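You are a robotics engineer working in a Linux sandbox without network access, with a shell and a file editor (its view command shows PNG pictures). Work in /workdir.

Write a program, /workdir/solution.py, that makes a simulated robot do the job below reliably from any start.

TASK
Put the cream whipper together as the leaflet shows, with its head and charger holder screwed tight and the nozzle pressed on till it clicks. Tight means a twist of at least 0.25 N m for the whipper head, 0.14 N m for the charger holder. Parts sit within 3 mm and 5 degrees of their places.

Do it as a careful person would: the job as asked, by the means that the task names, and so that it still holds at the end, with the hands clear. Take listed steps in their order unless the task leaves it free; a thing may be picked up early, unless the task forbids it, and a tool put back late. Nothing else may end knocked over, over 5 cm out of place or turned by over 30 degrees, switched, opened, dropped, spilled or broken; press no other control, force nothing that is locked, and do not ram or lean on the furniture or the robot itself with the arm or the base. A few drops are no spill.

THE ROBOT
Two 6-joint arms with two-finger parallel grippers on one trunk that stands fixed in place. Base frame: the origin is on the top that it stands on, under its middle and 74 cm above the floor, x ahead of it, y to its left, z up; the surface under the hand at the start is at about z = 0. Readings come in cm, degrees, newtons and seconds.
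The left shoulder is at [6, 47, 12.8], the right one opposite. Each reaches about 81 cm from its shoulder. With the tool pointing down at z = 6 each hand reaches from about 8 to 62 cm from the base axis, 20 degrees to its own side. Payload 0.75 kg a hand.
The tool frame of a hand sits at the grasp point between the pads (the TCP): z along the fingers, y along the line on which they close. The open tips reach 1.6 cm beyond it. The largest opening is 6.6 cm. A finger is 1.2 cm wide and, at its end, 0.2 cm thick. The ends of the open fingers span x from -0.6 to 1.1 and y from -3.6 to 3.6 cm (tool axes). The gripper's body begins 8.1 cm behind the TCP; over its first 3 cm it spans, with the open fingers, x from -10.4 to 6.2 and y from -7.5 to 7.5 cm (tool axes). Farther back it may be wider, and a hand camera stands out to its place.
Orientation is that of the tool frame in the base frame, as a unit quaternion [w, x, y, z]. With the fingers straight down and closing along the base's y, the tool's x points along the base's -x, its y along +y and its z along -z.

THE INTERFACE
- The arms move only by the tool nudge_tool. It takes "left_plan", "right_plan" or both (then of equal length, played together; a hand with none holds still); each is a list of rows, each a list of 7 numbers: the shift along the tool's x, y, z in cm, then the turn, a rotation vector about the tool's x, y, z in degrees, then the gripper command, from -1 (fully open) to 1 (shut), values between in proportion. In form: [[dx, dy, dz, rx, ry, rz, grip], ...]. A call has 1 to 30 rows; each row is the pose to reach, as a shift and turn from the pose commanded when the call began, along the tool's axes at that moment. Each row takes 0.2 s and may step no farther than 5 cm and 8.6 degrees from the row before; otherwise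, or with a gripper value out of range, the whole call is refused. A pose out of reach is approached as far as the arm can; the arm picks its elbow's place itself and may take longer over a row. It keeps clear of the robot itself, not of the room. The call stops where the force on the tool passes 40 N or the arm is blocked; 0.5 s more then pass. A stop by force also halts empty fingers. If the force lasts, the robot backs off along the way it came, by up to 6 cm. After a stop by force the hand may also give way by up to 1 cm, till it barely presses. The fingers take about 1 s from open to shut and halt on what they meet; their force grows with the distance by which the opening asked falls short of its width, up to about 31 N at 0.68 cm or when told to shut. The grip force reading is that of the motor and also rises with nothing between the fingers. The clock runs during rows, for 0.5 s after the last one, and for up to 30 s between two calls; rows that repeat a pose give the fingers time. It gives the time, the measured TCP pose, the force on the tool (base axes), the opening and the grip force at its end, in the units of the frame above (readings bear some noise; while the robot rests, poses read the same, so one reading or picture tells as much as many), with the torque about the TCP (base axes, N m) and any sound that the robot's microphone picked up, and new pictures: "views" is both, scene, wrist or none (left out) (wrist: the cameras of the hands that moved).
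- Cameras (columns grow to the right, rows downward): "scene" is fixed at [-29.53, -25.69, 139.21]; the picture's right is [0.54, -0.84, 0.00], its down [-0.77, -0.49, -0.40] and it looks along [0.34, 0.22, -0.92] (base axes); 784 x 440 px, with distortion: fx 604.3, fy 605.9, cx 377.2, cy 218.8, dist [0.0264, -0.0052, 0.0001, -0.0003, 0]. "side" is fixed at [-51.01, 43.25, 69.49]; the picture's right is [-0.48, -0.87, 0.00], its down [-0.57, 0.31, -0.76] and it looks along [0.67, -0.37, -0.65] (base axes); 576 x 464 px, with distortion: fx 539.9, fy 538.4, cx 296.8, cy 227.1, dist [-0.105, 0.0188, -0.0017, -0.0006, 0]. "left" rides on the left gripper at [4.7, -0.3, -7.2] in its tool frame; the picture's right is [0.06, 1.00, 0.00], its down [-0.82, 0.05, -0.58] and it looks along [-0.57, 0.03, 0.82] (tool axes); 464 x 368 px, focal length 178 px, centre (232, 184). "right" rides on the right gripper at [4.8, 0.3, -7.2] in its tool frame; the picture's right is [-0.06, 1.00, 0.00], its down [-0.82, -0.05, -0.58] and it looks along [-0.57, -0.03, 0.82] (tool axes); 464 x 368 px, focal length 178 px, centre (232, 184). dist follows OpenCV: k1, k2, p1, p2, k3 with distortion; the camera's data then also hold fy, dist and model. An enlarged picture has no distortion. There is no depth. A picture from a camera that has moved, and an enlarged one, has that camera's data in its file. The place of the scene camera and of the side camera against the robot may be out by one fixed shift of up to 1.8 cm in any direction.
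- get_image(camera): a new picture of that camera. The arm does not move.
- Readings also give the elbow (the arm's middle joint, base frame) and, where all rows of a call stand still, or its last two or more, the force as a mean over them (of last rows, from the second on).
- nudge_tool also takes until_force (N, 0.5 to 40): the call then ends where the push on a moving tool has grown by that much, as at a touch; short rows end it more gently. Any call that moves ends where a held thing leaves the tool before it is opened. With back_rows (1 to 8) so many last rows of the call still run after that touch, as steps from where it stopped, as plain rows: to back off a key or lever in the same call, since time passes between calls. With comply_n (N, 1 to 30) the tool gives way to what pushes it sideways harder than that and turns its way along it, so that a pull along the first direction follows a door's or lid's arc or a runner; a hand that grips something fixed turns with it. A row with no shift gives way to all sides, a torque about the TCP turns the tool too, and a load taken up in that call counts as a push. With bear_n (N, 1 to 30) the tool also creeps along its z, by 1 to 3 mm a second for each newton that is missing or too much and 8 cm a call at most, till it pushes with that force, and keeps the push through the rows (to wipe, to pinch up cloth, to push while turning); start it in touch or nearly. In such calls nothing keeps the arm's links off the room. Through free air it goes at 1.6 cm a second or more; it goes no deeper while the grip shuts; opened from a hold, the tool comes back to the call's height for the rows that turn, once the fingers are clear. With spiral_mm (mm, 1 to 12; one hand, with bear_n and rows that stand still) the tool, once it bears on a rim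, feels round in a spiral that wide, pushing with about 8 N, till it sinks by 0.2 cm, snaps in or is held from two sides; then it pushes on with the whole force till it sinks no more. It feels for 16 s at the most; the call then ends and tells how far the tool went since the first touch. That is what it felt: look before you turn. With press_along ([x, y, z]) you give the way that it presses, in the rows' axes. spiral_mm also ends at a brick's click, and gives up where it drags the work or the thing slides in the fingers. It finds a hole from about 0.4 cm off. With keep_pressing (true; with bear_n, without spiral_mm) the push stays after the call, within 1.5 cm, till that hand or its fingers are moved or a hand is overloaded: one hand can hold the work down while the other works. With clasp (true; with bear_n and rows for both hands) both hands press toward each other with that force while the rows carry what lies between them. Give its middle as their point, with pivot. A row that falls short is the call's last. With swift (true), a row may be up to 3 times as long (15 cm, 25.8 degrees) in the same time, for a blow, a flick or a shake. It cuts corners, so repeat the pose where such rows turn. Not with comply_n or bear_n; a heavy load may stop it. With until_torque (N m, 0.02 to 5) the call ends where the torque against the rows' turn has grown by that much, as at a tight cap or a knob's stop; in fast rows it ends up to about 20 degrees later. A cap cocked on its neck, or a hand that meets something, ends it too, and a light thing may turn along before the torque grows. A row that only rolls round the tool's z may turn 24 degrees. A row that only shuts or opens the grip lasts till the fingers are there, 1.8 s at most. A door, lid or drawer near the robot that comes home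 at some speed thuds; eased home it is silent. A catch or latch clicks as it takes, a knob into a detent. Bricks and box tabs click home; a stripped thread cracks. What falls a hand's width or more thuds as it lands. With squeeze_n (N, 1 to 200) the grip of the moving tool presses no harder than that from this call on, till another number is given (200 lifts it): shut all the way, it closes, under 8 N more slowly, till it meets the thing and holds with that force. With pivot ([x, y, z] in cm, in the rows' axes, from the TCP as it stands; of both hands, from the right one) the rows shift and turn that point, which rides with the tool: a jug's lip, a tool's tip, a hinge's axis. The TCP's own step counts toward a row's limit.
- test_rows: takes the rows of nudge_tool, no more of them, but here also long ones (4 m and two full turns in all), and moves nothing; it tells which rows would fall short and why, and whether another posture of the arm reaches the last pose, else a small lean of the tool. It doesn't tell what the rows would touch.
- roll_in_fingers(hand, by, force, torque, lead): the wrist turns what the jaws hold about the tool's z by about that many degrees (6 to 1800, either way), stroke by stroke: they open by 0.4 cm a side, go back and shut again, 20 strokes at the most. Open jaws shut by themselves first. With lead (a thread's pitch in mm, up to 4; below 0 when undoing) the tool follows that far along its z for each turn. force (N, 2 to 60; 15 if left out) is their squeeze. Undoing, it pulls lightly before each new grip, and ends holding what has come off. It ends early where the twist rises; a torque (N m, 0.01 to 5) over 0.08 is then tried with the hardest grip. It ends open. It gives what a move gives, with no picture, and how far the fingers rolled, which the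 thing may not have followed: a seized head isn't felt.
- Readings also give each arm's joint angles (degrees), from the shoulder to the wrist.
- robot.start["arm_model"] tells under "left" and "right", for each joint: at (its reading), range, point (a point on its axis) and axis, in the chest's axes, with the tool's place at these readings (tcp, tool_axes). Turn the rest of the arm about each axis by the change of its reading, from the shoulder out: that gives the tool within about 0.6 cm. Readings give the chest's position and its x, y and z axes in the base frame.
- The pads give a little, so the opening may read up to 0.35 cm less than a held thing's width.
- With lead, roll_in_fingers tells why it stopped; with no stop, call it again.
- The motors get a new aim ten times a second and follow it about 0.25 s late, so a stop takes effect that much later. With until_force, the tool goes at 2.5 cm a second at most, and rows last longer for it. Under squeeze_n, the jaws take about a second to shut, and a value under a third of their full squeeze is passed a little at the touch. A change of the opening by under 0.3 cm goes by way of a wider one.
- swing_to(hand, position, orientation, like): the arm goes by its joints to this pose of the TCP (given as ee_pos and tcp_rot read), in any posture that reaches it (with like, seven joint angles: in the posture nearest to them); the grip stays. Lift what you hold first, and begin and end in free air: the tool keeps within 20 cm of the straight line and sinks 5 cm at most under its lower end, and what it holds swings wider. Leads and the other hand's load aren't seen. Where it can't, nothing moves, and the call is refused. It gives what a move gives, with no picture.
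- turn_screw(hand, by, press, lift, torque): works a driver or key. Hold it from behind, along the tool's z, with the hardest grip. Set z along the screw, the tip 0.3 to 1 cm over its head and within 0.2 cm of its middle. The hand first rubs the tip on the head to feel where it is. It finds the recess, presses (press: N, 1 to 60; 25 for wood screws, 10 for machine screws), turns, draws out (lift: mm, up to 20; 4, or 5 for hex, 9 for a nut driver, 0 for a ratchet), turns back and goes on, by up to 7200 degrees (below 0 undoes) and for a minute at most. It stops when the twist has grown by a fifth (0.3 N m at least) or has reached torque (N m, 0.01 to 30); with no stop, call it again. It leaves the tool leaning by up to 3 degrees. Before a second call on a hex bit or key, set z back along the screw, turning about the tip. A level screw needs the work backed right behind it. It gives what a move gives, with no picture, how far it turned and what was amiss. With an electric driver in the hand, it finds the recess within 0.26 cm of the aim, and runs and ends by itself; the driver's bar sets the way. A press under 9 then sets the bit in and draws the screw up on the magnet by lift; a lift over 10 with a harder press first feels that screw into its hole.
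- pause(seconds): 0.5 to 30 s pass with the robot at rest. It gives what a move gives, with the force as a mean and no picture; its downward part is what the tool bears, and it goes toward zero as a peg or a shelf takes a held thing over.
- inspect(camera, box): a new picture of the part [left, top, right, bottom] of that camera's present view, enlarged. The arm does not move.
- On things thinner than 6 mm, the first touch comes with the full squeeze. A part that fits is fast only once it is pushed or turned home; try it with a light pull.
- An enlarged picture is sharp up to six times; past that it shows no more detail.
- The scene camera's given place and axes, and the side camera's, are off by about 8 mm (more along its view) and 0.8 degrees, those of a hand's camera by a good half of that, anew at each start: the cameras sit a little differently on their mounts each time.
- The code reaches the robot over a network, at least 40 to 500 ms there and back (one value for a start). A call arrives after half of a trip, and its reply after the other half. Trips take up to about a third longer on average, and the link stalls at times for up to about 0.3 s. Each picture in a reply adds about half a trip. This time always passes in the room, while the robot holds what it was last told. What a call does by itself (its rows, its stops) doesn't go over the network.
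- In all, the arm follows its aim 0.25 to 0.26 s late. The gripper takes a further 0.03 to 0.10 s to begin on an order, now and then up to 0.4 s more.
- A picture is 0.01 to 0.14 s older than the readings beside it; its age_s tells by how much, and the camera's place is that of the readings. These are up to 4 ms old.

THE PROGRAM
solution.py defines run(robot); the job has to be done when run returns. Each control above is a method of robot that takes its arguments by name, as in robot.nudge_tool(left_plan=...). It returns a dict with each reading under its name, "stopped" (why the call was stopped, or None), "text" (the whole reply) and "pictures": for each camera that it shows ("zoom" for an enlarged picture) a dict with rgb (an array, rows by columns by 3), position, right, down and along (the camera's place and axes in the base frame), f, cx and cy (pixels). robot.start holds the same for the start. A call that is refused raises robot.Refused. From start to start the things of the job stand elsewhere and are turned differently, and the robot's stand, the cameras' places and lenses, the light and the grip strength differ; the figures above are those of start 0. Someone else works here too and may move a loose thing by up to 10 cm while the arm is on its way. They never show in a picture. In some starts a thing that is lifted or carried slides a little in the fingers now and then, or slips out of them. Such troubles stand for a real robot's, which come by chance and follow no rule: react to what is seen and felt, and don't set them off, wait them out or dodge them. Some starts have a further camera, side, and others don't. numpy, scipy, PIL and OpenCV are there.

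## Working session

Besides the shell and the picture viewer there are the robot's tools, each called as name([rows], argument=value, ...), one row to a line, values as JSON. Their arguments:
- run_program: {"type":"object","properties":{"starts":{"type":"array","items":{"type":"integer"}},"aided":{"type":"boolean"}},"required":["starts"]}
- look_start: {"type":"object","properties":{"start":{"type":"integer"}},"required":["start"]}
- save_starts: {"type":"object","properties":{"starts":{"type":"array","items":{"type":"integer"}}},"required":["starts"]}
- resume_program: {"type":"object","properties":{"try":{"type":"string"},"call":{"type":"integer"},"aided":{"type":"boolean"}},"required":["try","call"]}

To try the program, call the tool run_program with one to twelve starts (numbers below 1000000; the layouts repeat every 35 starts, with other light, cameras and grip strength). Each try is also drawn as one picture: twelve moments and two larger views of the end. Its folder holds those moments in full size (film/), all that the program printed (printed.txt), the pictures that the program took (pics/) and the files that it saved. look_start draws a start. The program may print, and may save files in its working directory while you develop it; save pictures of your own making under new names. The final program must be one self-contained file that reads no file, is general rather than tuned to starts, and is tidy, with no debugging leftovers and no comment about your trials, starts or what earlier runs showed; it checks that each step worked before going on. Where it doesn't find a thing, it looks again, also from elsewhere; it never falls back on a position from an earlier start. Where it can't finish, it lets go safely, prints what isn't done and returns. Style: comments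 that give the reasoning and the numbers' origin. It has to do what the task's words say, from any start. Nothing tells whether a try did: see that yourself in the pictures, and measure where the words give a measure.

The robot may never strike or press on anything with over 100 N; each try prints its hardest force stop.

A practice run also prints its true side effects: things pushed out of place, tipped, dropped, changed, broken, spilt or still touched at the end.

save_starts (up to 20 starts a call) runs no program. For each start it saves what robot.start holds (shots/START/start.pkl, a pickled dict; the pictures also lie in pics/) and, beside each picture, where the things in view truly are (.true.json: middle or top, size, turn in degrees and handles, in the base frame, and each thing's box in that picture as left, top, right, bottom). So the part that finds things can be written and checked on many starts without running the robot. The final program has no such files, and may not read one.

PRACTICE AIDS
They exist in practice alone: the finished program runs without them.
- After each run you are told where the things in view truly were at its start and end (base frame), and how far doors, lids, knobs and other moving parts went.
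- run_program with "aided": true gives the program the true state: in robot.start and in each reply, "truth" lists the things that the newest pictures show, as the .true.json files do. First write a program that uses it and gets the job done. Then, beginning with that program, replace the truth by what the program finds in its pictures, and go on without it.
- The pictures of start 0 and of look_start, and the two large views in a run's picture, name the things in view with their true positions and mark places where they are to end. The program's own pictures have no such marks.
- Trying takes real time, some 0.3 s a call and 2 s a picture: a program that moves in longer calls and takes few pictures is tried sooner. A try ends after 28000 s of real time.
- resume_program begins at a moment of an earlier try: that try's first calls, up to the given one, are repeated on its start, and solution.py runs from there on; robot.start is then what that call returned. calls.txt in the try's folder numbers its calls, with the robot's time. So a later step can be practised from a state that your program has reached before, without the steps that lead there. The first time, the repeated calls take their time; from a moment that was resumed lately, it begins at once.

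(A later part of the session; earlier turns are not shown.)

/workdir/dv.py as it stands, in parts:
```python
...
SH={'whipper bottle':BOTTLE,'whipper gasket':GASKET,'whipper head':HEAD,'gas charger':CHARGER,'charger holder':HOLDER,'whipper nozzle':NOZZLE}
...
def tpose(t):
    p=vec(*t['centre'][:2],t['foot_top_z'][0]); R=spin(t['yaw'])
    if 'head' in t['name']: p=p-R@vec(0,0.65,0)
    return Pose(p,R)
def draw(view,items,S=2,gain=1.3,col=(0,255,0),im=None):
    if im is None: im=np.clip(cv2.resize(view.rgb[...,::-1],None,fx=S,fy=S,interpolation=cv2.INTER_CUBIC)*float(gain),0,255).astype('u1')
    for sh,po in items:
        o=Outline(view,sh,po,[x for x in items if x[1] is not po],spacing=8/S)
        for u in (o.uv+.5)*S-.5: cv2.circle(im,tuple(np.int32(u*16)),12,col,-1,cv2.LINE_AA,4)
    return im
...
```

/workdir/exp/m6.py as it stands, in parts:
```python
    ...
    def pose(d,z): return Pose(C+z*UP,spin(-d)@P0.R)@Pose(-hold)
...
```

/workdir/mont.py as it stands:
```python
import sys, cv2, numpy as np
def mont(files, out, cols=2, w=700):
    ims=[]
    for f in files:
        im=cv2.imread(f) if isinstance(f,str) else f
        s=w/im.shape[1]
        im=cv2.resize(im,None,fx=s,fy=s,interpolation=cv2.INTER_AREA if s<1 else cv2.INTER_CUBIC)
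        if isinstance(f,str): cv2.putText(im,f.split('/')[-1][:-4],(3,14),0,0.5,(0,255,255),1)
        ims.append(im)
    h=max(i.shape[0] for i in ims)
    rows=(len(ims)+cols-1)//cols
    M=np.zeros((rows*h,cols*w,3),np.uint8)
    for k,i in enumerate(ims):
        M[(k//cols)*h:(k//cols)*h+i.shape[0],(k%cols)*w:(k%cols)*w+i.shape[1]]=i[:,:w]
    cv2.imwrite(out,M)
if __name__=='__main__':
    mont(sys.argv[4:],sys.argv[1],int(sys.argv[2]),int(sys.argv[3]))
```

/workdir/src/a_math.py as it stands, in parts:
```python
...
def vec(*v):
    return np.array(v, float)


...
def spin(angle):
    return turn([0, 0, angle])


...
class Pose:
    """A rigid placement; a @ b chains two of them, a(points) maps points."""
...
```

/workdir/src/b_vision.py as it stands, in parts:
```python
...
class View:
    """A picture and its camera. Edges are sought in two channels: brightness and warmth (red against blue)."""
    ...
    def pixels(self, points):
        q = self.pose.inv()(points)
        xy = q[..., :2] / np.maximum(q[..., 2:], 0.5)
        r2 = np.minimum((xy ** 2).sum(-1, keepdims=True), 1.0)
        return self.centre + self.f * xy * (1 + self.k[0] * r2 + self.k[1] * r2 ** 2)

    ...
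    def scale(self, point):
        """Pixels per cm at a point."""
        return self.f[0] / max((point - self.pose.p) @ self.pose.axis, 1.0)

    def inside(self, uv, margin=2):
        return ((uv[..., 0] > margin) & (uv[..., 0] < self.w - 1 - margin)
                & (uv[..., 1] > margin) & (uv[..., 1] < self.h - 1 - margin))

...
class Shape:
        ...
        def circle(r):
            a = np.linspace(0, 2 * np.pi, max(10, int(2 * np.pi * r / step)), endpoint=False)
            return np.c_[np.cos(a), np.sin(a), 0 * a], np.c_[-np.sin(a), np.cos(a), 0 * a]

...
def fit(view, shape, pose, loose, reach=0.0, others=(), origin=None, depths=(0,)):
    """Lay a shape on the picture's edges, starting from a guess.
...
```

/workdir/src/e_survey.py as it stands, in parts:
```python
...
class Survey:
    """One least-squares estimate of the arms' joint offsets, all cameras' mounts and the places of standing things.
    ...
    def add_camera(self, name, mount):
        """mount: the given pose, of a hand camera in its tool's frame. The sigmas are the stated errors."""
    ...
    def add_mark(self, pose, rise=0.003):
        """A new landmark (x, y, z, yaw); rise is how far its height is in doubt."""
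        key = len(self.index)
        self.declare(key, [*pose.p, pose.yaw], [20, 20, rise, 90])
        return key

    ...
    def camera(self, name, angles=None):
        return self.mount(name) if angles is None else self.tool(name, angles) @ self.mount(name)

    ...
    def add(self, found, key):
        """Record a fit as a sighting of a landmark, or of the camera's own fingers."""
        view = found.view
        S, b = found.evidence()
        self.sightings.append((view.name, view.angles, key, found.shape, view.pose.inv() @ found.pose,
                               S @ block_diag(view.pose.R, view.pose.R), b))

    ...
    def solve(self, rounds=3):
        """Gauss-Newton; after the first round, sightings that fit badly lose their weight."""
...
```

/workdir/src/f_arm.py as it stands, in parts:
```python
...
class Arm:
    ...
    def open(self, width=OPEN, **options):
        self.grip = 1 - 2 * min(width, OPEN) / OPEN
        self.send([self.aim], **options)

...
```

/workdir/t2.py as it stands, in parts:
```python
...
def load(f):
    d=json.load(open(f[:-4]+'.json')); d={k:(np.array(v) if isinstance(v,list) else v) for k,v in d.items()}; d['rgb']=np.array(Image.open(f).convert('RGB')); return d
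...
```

```bash
cd /workdir && cat >> dv.py <<'E'
def LOG(s): return pickle.load(open(f'/workdir/runs/{"020" if s<10 else "021"}_start{s}/log.pkl','rb'))
E
cat > t16.py <<'E'
from dv import *
fs=[]
for s in range(10,20):
    for e in LOG(s):
        if e[0]=='scene':
            cv2.imwrite(f'v/sc{s}.png',e[1]['pictures']['scene']['rgb'][...,::-1]); fs.append(f'v/sc{s}.png')
mont(fs,'v/m.png',2,784)
fs=[]
for s in range(0,20,2):
    for e in LOG(s):
        if e[0] in('left','right'):
            cv2.imwrite(f'v/h{s}{e[0]}.png',e[1]['pictures'][e[0]]['rgb'][...,::-1]); fs.append(f'v/h{s}{e[0]}.png')
mont(fs,'v/m2.png',4,464)
E
python3 t16.py
```

```text
(no output)
```

View /workdir/v/m.png

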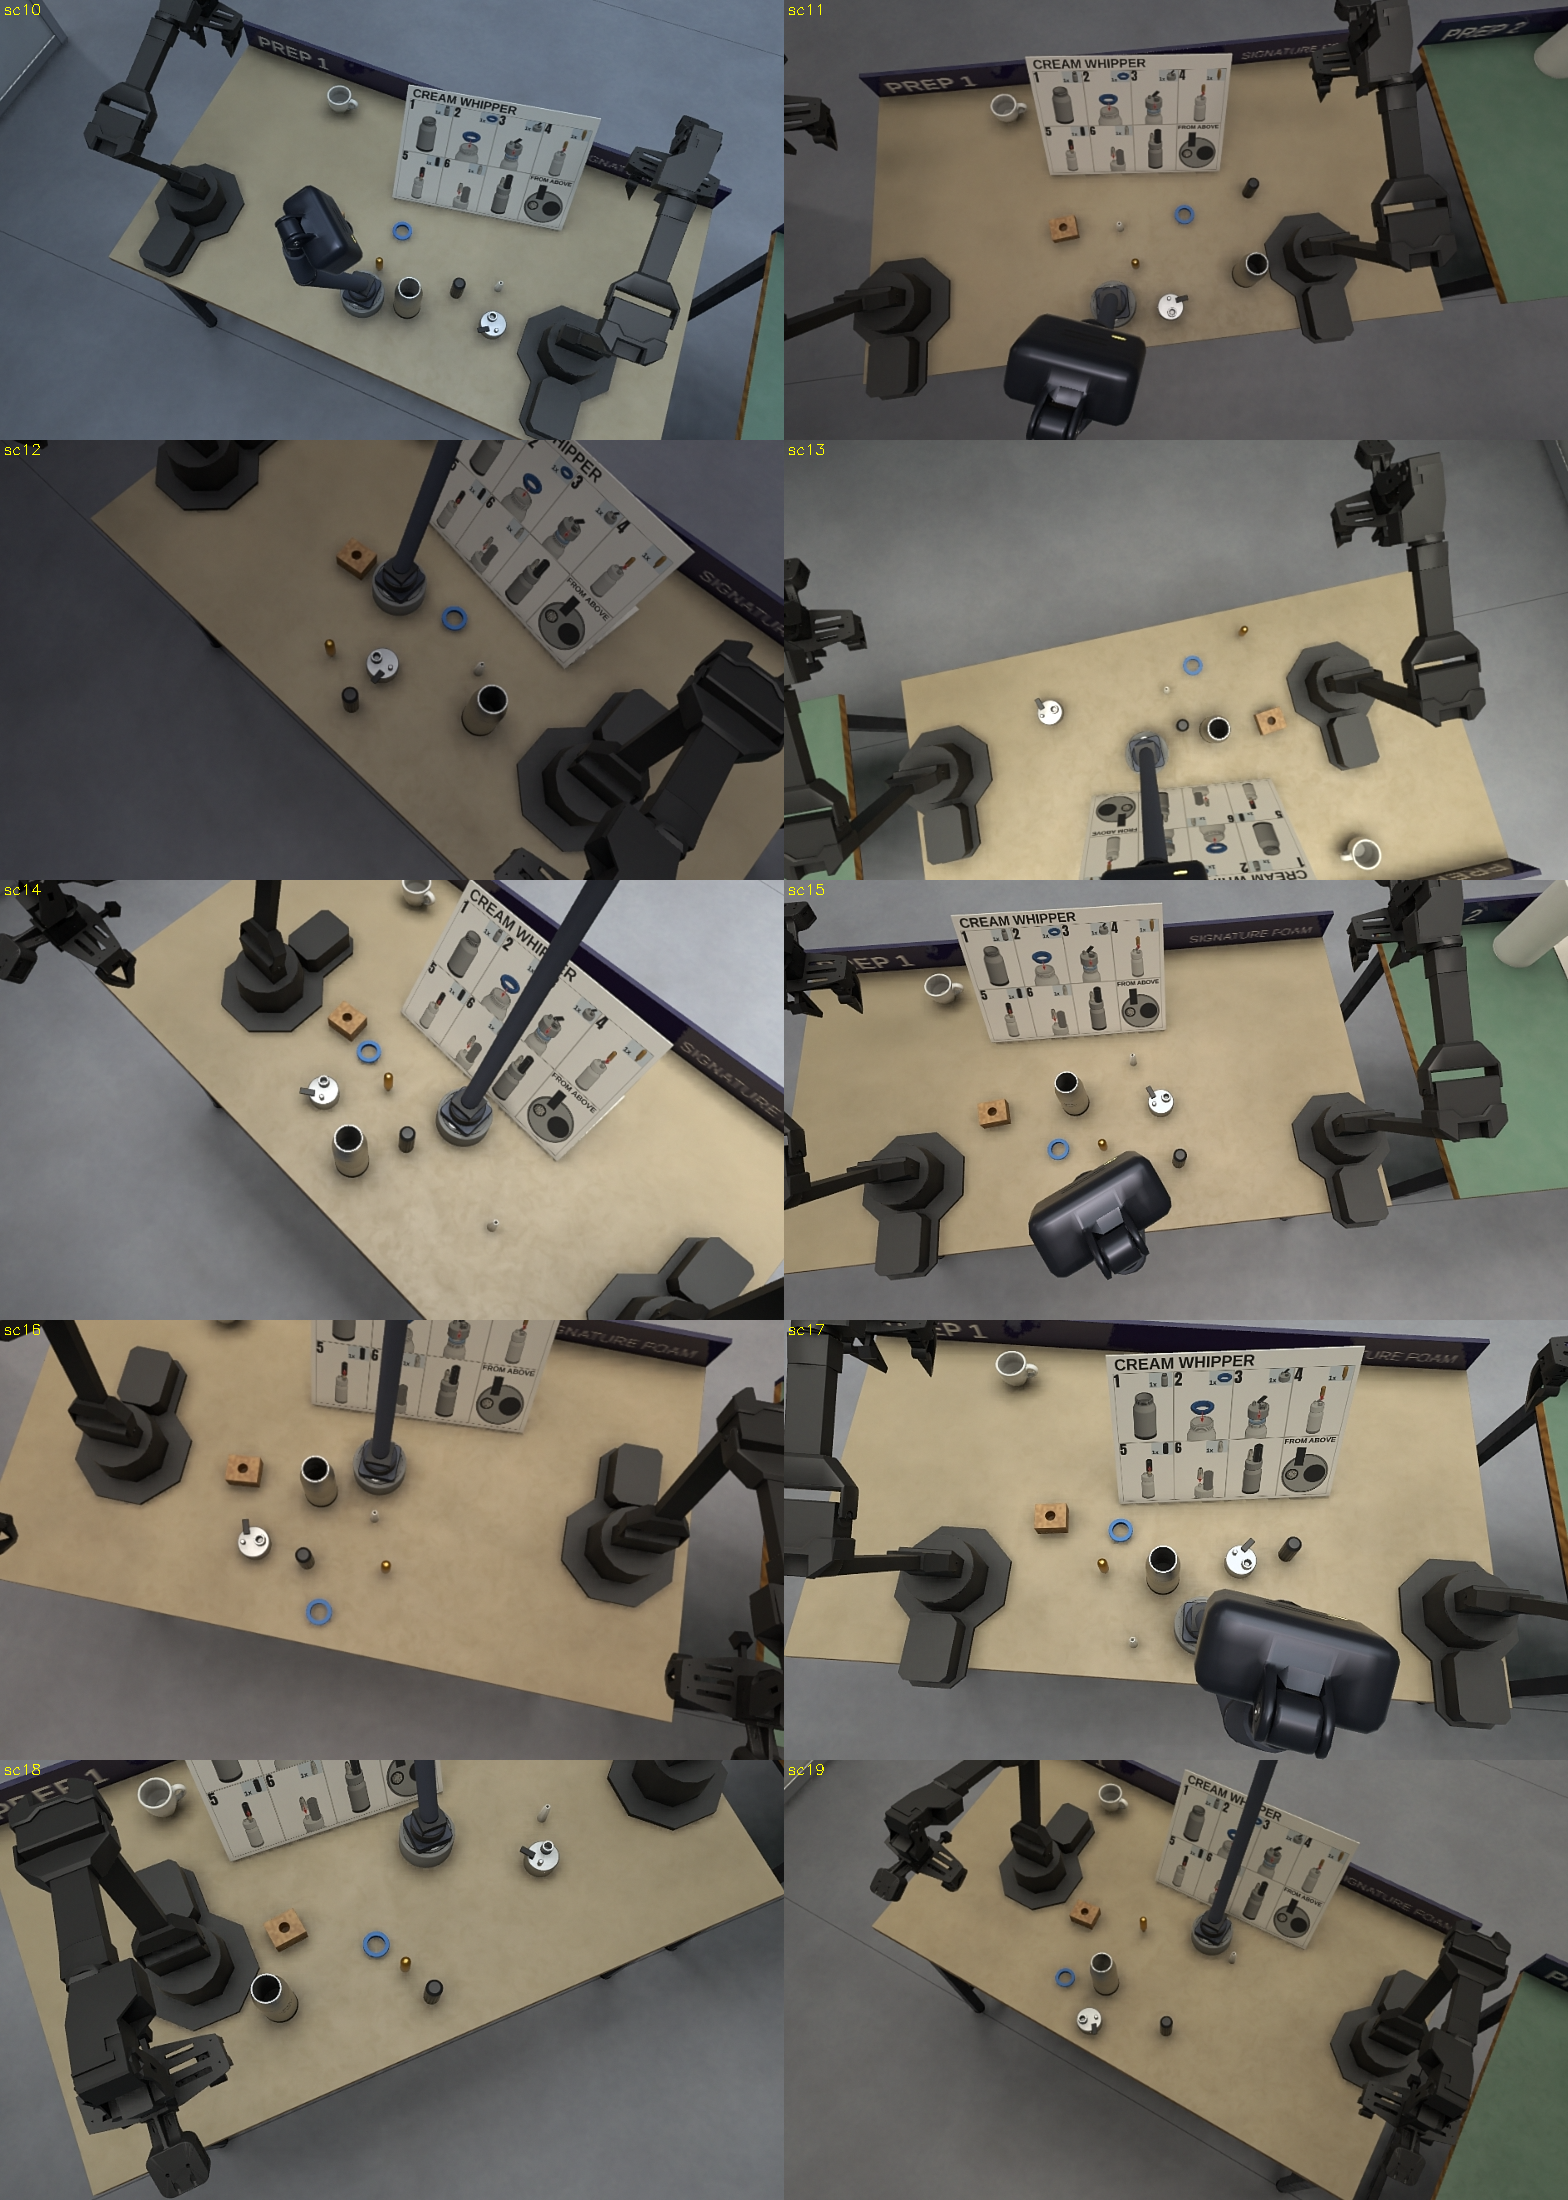

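View /workdir/v/m2.png

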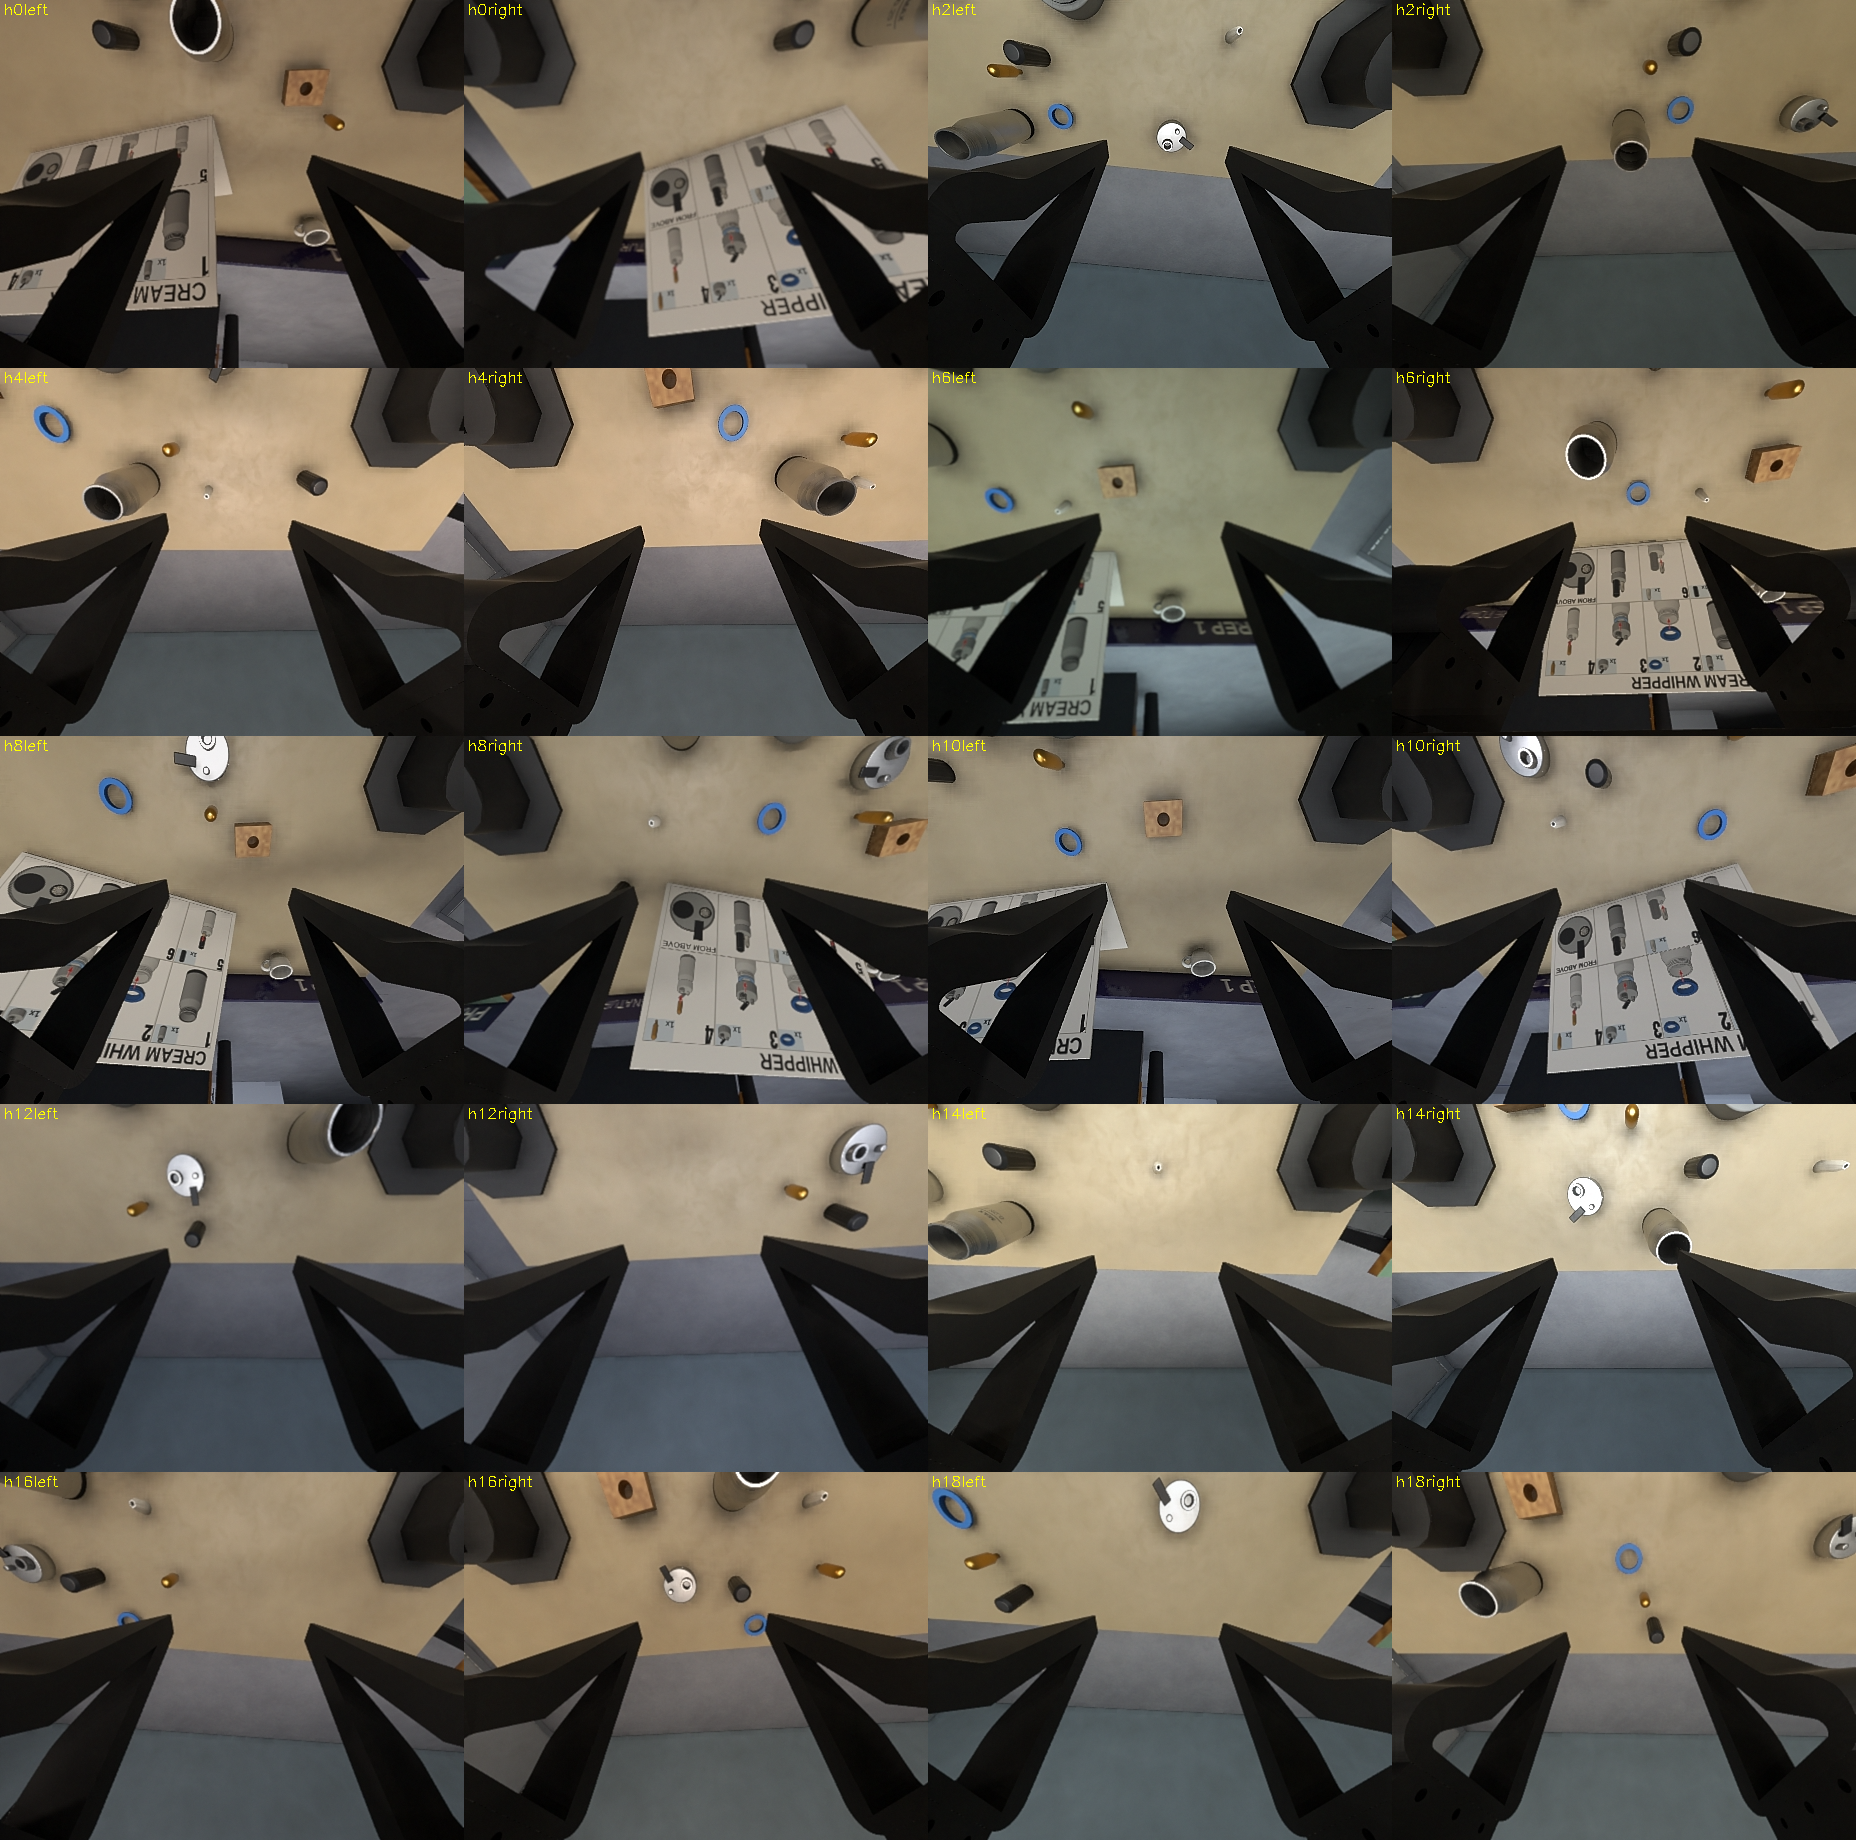

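```bash
cd /workdir
cat > t17.py <<'E'
from dv import *
def tints(v):
    rgb=np.log(cv2.GaussianBlur(v.rgb.astype(np.float32),(0,0),1.0)+4)
    return np.dstack([rgb[...,0]-rgb[...,2], rgb[...,1]-(rgb[...,0]+rgb[...,2])/2, rgb.mean(2)])
P={'whipper bottle':[(0,0,13.4)],'whipper gasket':[(1.95,0,1.1),(-1.95,0,1.1),(0,1.95,1.1),(0,-1.95,1.1)],'whipper head':[(0,-1.9,2.9),(1,-2,2.9),(-1,-2,2.9),(1,2,2.9)],'gas charger':[(0,0,3),(0,0,4),(0,0,5)],'charger holder':[(0,0,2),(0,0,4),(0,0,6)],'whipper nozzle':[(0,0,1),(0,0,2),(0,0,3)]}
out={k:[] for k in P}; tabs=[]; crops={k:[] for k in P}
for s in range(20):
    L=LOG(s); T={}
    for e in L:
        for t in e[1].get('truth',[]): T[t['name']]=t
    V=[('side',View(L[0][1]['pictures']['side']))]+[('tile',View(e[1]['pictures']['zoom'])) for e in L if e[0]=='tile']+[(e[0],View(e[1]['pictures'][e[0]])) for e in L if e[0] in('left','right')]
    for kind,v in V:
        f=tints(v); g=np.array([(x,y,0) for x in range(4,24) for y in range(-30,31)],float); uv=v.pixels(g); uv=uv[v.inside(uv)].astype(int)
        if len(uv)<50: continue
        c=f[uv[:,1],uv[:,0]]; c=c[c[:,0]>np.percentile(c[:,0],40)]; tab=np.median(c,0); tabs.append(tab)
        for n in P:
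            if n not in T: continue
            po=tpose(T[n])
            if not v.inside(v.pixels(po(SH[n].middle)),25): continue
            r=fit(v,SH[n],po,[2,2,.1,.1,.1,3],(2.2 if kind in('side','tile') else 3.5)*v.scale(po.p))
            if r.merit>.45 and r.shown>.9:
                uv=v.pixels(r.pose(np.array(P[n],float))).round().astype(int)
                if v.inside(uv).all(): out[n].append((np.median(f[uv[:,1],uv[:,0]],0)-tab,r.merit,kind,s))
tabs=np.array(tabs); print('table',np.percentile(tabs,[0,5,50,95,100],axis=0).T)
for n in P:
    a=np.array([o[0] for o in out[n]]); print(n,len(a),'merit',np.percentile([o[1] for o in out[n]],[5,50,95])); print(np.percentile(a,[2,10,50,90,98],axis=0).T)
E
time python3 t17.py
```

```text
table [[0.11 0.13 0.33 0.42 0.47]
 [0.03 0.04 0.06 0.08 0.1 ]
 [4.54 4.69 4.95 5.12 5.3 ]]
whipper bottle 75 merit [0.48 0.68 0.83]
[[-0.4  -0.32 -0.19 -0.12 -0.1 ]
 [-0.11 -0.08 -0.04 -0.01 -0.  ]
 [-2.86 -2.49 -2.05 -1.3  -0.99]]
whipper gasket 103 merit [0.71 0.87 0.91]
[[-1.3  -1.24 -1.13 -1.01 -0.89]
 [-0.07 -0.06 -0.03 -0.    0.  ]
 [-0.28 -0.24 -0.17 -0.13 -0.11]]
whipper head 91 merit [0.49 0.68 0.73]
[[-0.35 -0.34 -0.31 -0.28 -0.24]
 [-0.07 -0.06 -0.05 -0.04 -0.03]
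 [-0.14  0.2   0.45  0.58  0.65]]
gas charger 92 merit [0.47 0.62 0.74]
[[ 0.34  0.92  1.11  1.25  1.3 ]
 [ 0.13  0.21  0.29  0.34  0.36]
 [-1.11 -1.04 -0.89 -0.75  0.14]]
charger holder 92 merit [0.57 0.85 0.91]
[[-0.3  -0.28 -0.25 -0.04  0.02]
 [-0.06 -0.06 -0.05 -0.02 -0.  ]
 [-1.71 -1.58 -1.24 -0.43 -0.38]]
whipper nozzle 33 merit [0.45 0.51 0.6 ]
[[-0.21 -0.16 -0.14 -0.11 -0.1 ]
 [-0.04 -0.03 -0.03 -0.02 -0.02]
 [-0.17 -0.15 -0.03  0.11  0.17]]
real	0m31.871s
user	0m31.073s
sys	0m1.312s
```

```bash
cd /workdir && cat > t18.py <<'E'
from dv import *
def cal(s,kind):
    "camera pose corrected by the true places of the parts"
    L=LOG(s); T={}
    for e in L:
        for t in e[1].get('truth',[]): T[t['name']]=t
    S=Survey(); base=View(L[0][1]['pictures']['side'] if kind=='side' else L[1][1]['pictures']['scene']); S.add_camera(kind,base.given)
    V=[base] if kind=='side' else [View(e[1]['pictures']['zoom']) for e in L if e[0]=='tile']
    for n in SH:
        if n not in T: continue
        po=tpose(T[n]); k=S.add_mark(po); S.sigma[S.index[k][:2]]=.04
        for v in V:
            v.name=kind; v.angles=None
            if not v.inside(v.pixels(po(SH[n].middle)),25): continue
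            r=fit(v,SH[n],po,[2,2,.1,.1,.1,3],3*v.scale(po.p))
            if r.merit>.5 and r.shown>.9: S.add(r,k); break
    S.solve(5); base.pose=S.camera(kind); return base,T
if __name__=='__main__':
  C={}
  for s in range(20):
    for k in('scene','side'):
        v,T=cal(s,k); C[s,k]=(v.pose.p,v.pose.R); C[s]=T
  pickle.dump(C,open('cams.pkl','wb')); print(C[3]['leaflet'],C[3]['espresso cup'],C[3]['charger block'])
E
time python3 t18.py
cat >> dv.py <<'E'
def CAM(s,k):
    C=pickle.load(open('/workdir/cams.pkl','rb')); L=LOG(s)
    v=View(L[0][1]['pictures']['side'] if k=='side' else L[1][1]['pictures']['scene']); v.pose=Pose(*C[s,k]); return v,C[s]
E
cat > t19.py <<'E'
from dv import *
ims=[]
for s,k in [(3,'side'),(0,'side'),(6,'side'),(17,'side'),(1,'side'),(4,'side'),(12,'side'),(14,'side'),(9,'side')]:
    v,T=CAM(s,k); im=np.ascontiguousarray(np.clip(v.rgb[...,::-1]*1.3,0,255).astype('u1')); print(s,v.pose.p)
    def seg(a,b,c=(0,255,0)):
        u=v.pixels(np.linspace(a,b,12)); cv2.polylines(im,[np.int32(u*16)],False,c,1,cv2.LINE_AA,4)
    if 'leaflet' in T:
        t=T['leaflet']; P=Pose((*t['centre'][:2],0),spin(t['yaw'])); c=P(np.array([(-21,-9.65,0),(21,-9.65,0),(21,3.8,26.5),(-21,3.8,26.5)]))
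        for i in range(4): seg(c[i],c[i-1])
    for z in range(0,81,10): seg(vec(-30,0,z),vec(0,0,z),(0,255,255))
    for x in range(-30,1,10): seg(vec(x,0,0),vec(x,0,80),(0,255,255))
    ims.append(im)
mont(ims,'v/m.png',3,660)
E
python3 t19.py
```

```text
{'name': 'leaflet', 'centre': [43.7, -5.7, 13.3], 'size': [42.0, 19.3, 26.5], 'yaw': -88.0, 'tilt': 0, 'foot_top_z': [0.0, 26.5]} {'name': 'espresso cup', 'centre': [51.0, 31.0, 2.8], 'size': [8.4, 6.0, 5.6], 'yaw': -90.0, 'tilt': 0, 'foot_top_z': [0.0, 5.6], 'handles': [[51.0, 27.2, 3.7]]} {'name': 'charger block', 'centre': [19.0, 20.0, 1.6], 'size': [6.0, 5.0, 3.2], 'yaw': -84.0, 'tilt': 0, 'foot_top_z': [0.0, 3.2]}
3 [-39.02  35.59  72.08]
0 [-50.19  42.66  68.74]
6 [-46.28 -69.07 118.64]
17 [-26.46  66.01  70.57]
1 [ 93.15 -88.74  80.72]
4 [ 59.75 -75.42 112.64]
12 [ 57.82 -67.28  68.84]
14 [ 36.72 -45.47  92.73]
9 [ 92.12 -62.07  80.42]
real	0m14.371s
user	0m14.023s
sys	0m0.752s
```

View /workdir/v/m.png

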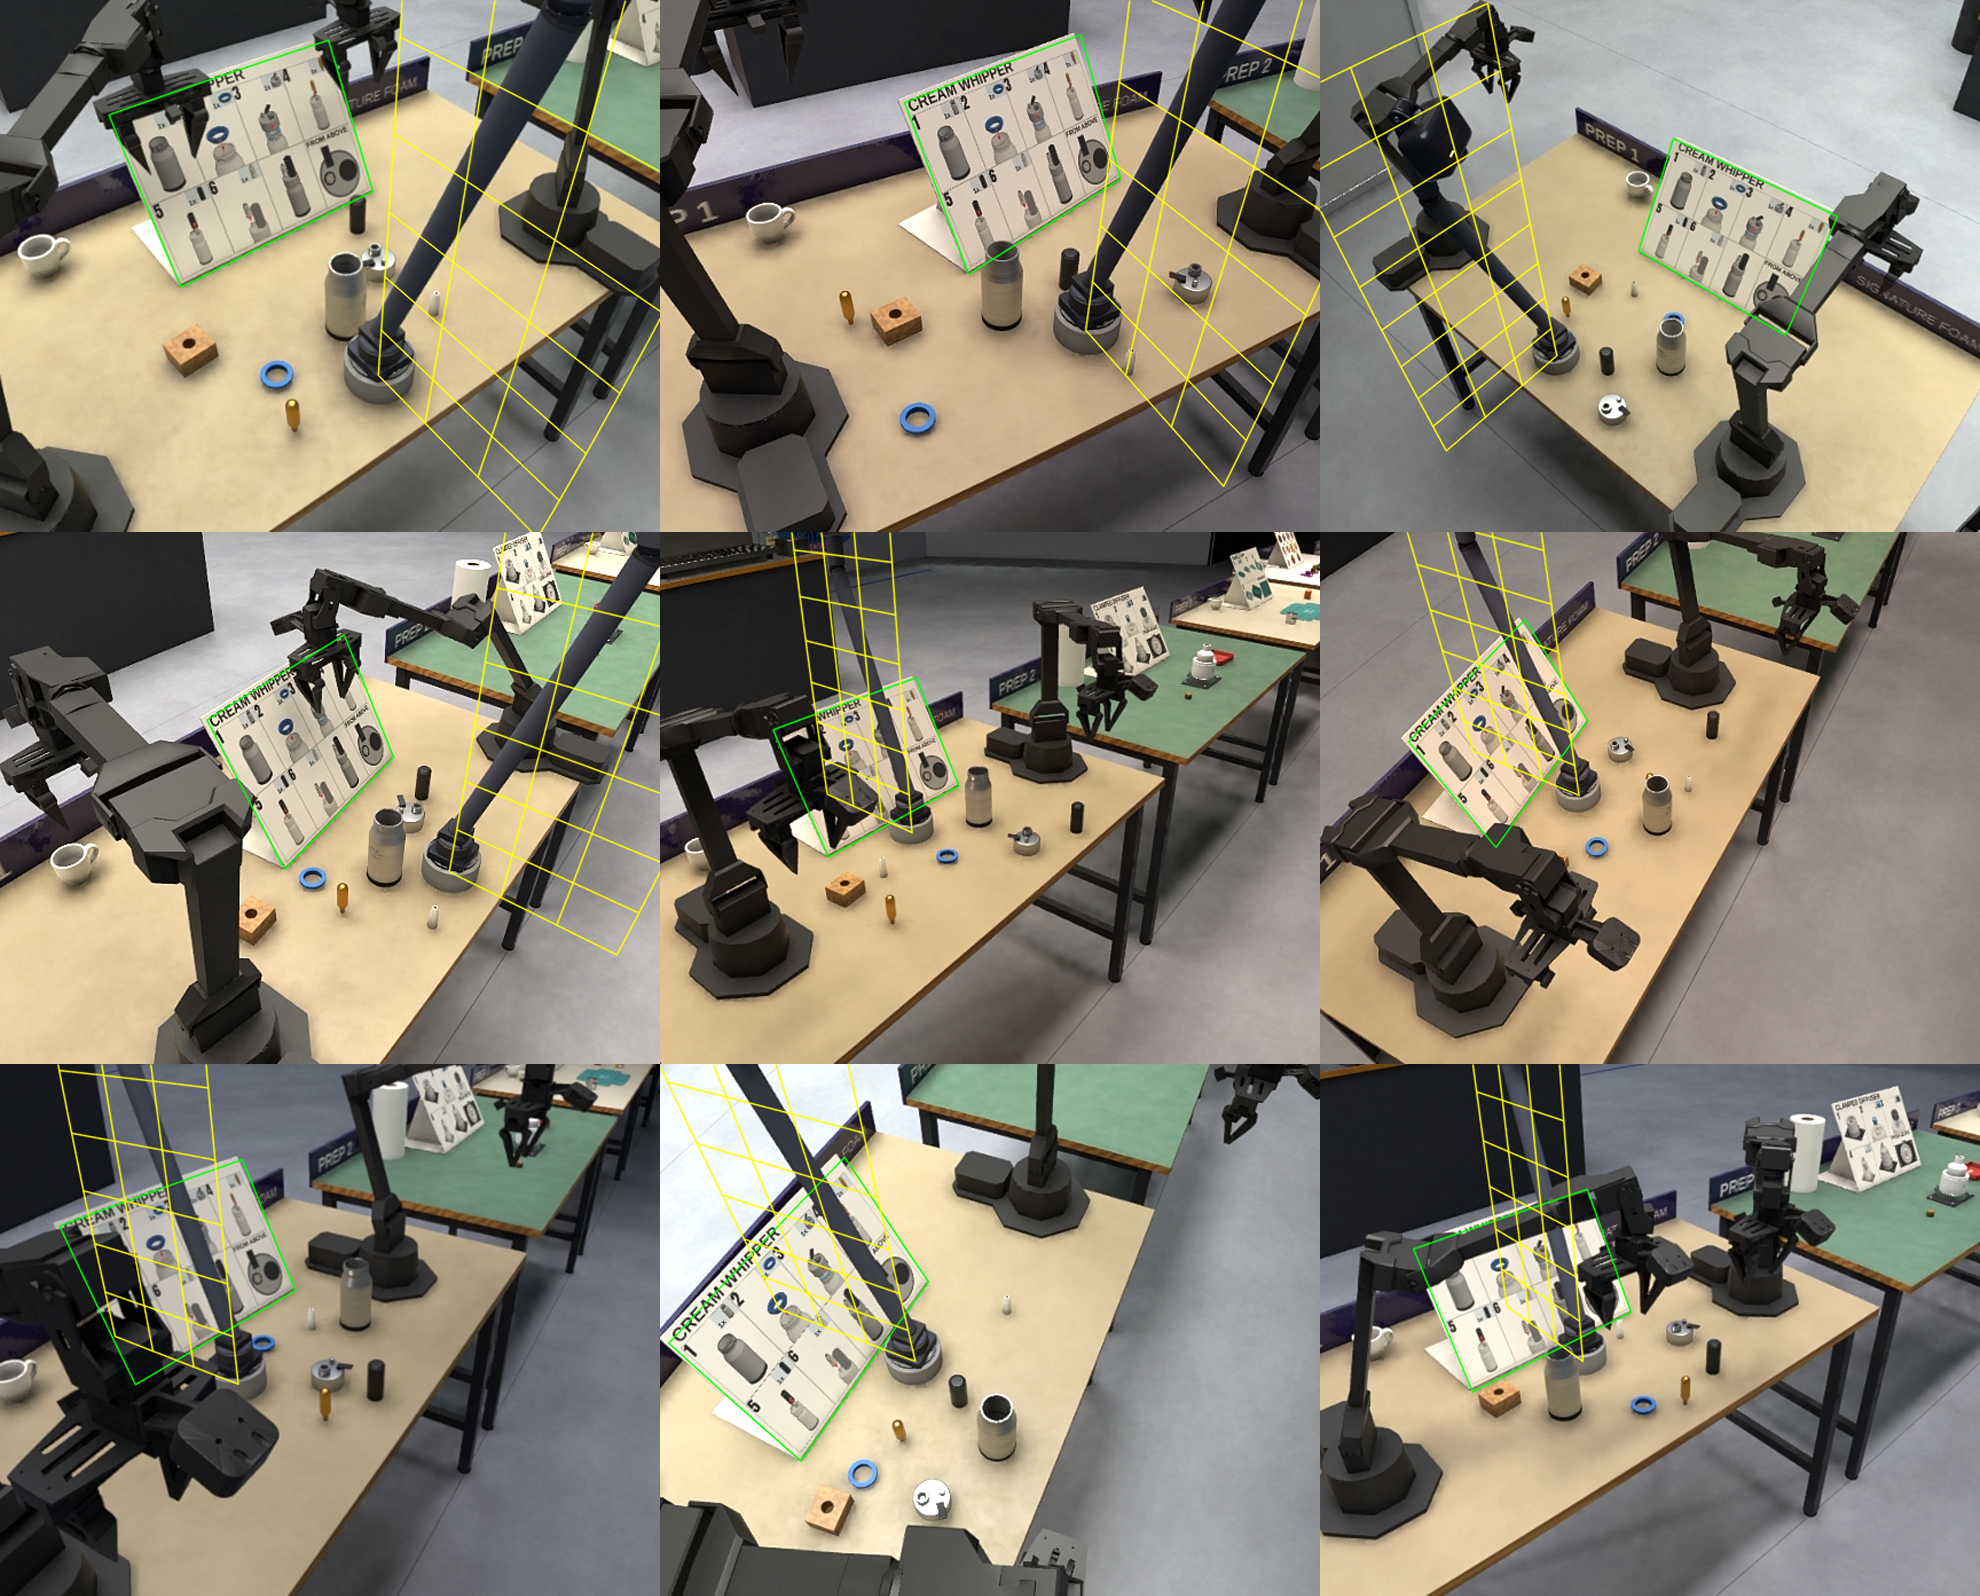

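```bash
cd /workdir && cat > t19.py <<'E'
from dv import *
ims=[]
def balls(im,v,B,S,c=(0,255,0)):
    for b in B:
        u=(v.pixels(b[:3])+.5)*S-.5; cv2.circle(im,tuple(np.int32(u*16)),int(b[3]*v.scale(b[:3])*S*16),c,1,cv2.LINE_AA,4)
for s,k in [(3,'side'),(6,'side'),(17,'side'),(1,'side'),(14,'side'),(5,'scene')]:
    v,T=CAM(s,k); S=2; im=draw(v,[],S,1.5)
    def seg(a,b,c=(0,255,0)):
        u=(v.pixels(np.linspace(a,b,12))+.5)*S-.5; cv2.polylines(im,[np.int32(u*16)],False,c,1,cv2.LINE_AA,4)
    def ring(c,r):
        a=np.linspace(0,2*np.pi,30); u=(v.pixels(c+r*np.c_[np.cos(a),np.sin(a),0*a])+.5)*S-.5; cv2.polylines(im,[np.int32(u*16)],False,(0,255,255),1,cv2.LINE_AA,4)
    t=T['leaflet']; P=Pose((*t['centre'][:2],0),spin(t['yaw'])); c=P(np.array([(-21,-9.65,0),(21,-9.65,0),(21,0,26.5),(-21,0,26.5)]))
    for i in range(4): seg(c[i],c[i-1])
    ring(vec(0,0,0),4.7); ring(vec(0,0,3.5),4.7); ring(vec(-.3,0,7),3.7)
    balls(im,v,[np.r_[vec(-1,0,10)+(vec(-20,0,68)-vec(-1,0,10))*f,2.1] for f in np.linspace(0,1,8)]+[np.r_[-19,0,84,9]],S)
    for y in(47,-47): ring(vec(6,y,0),10.5); ring(vec(6,y,2),10.5); ring(vec(6,y,8),6.5)
    ims.append(im)
mont(ims,'v/m.png',2,1000)
E
python3 t19.py
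```

```text
(no output)
```

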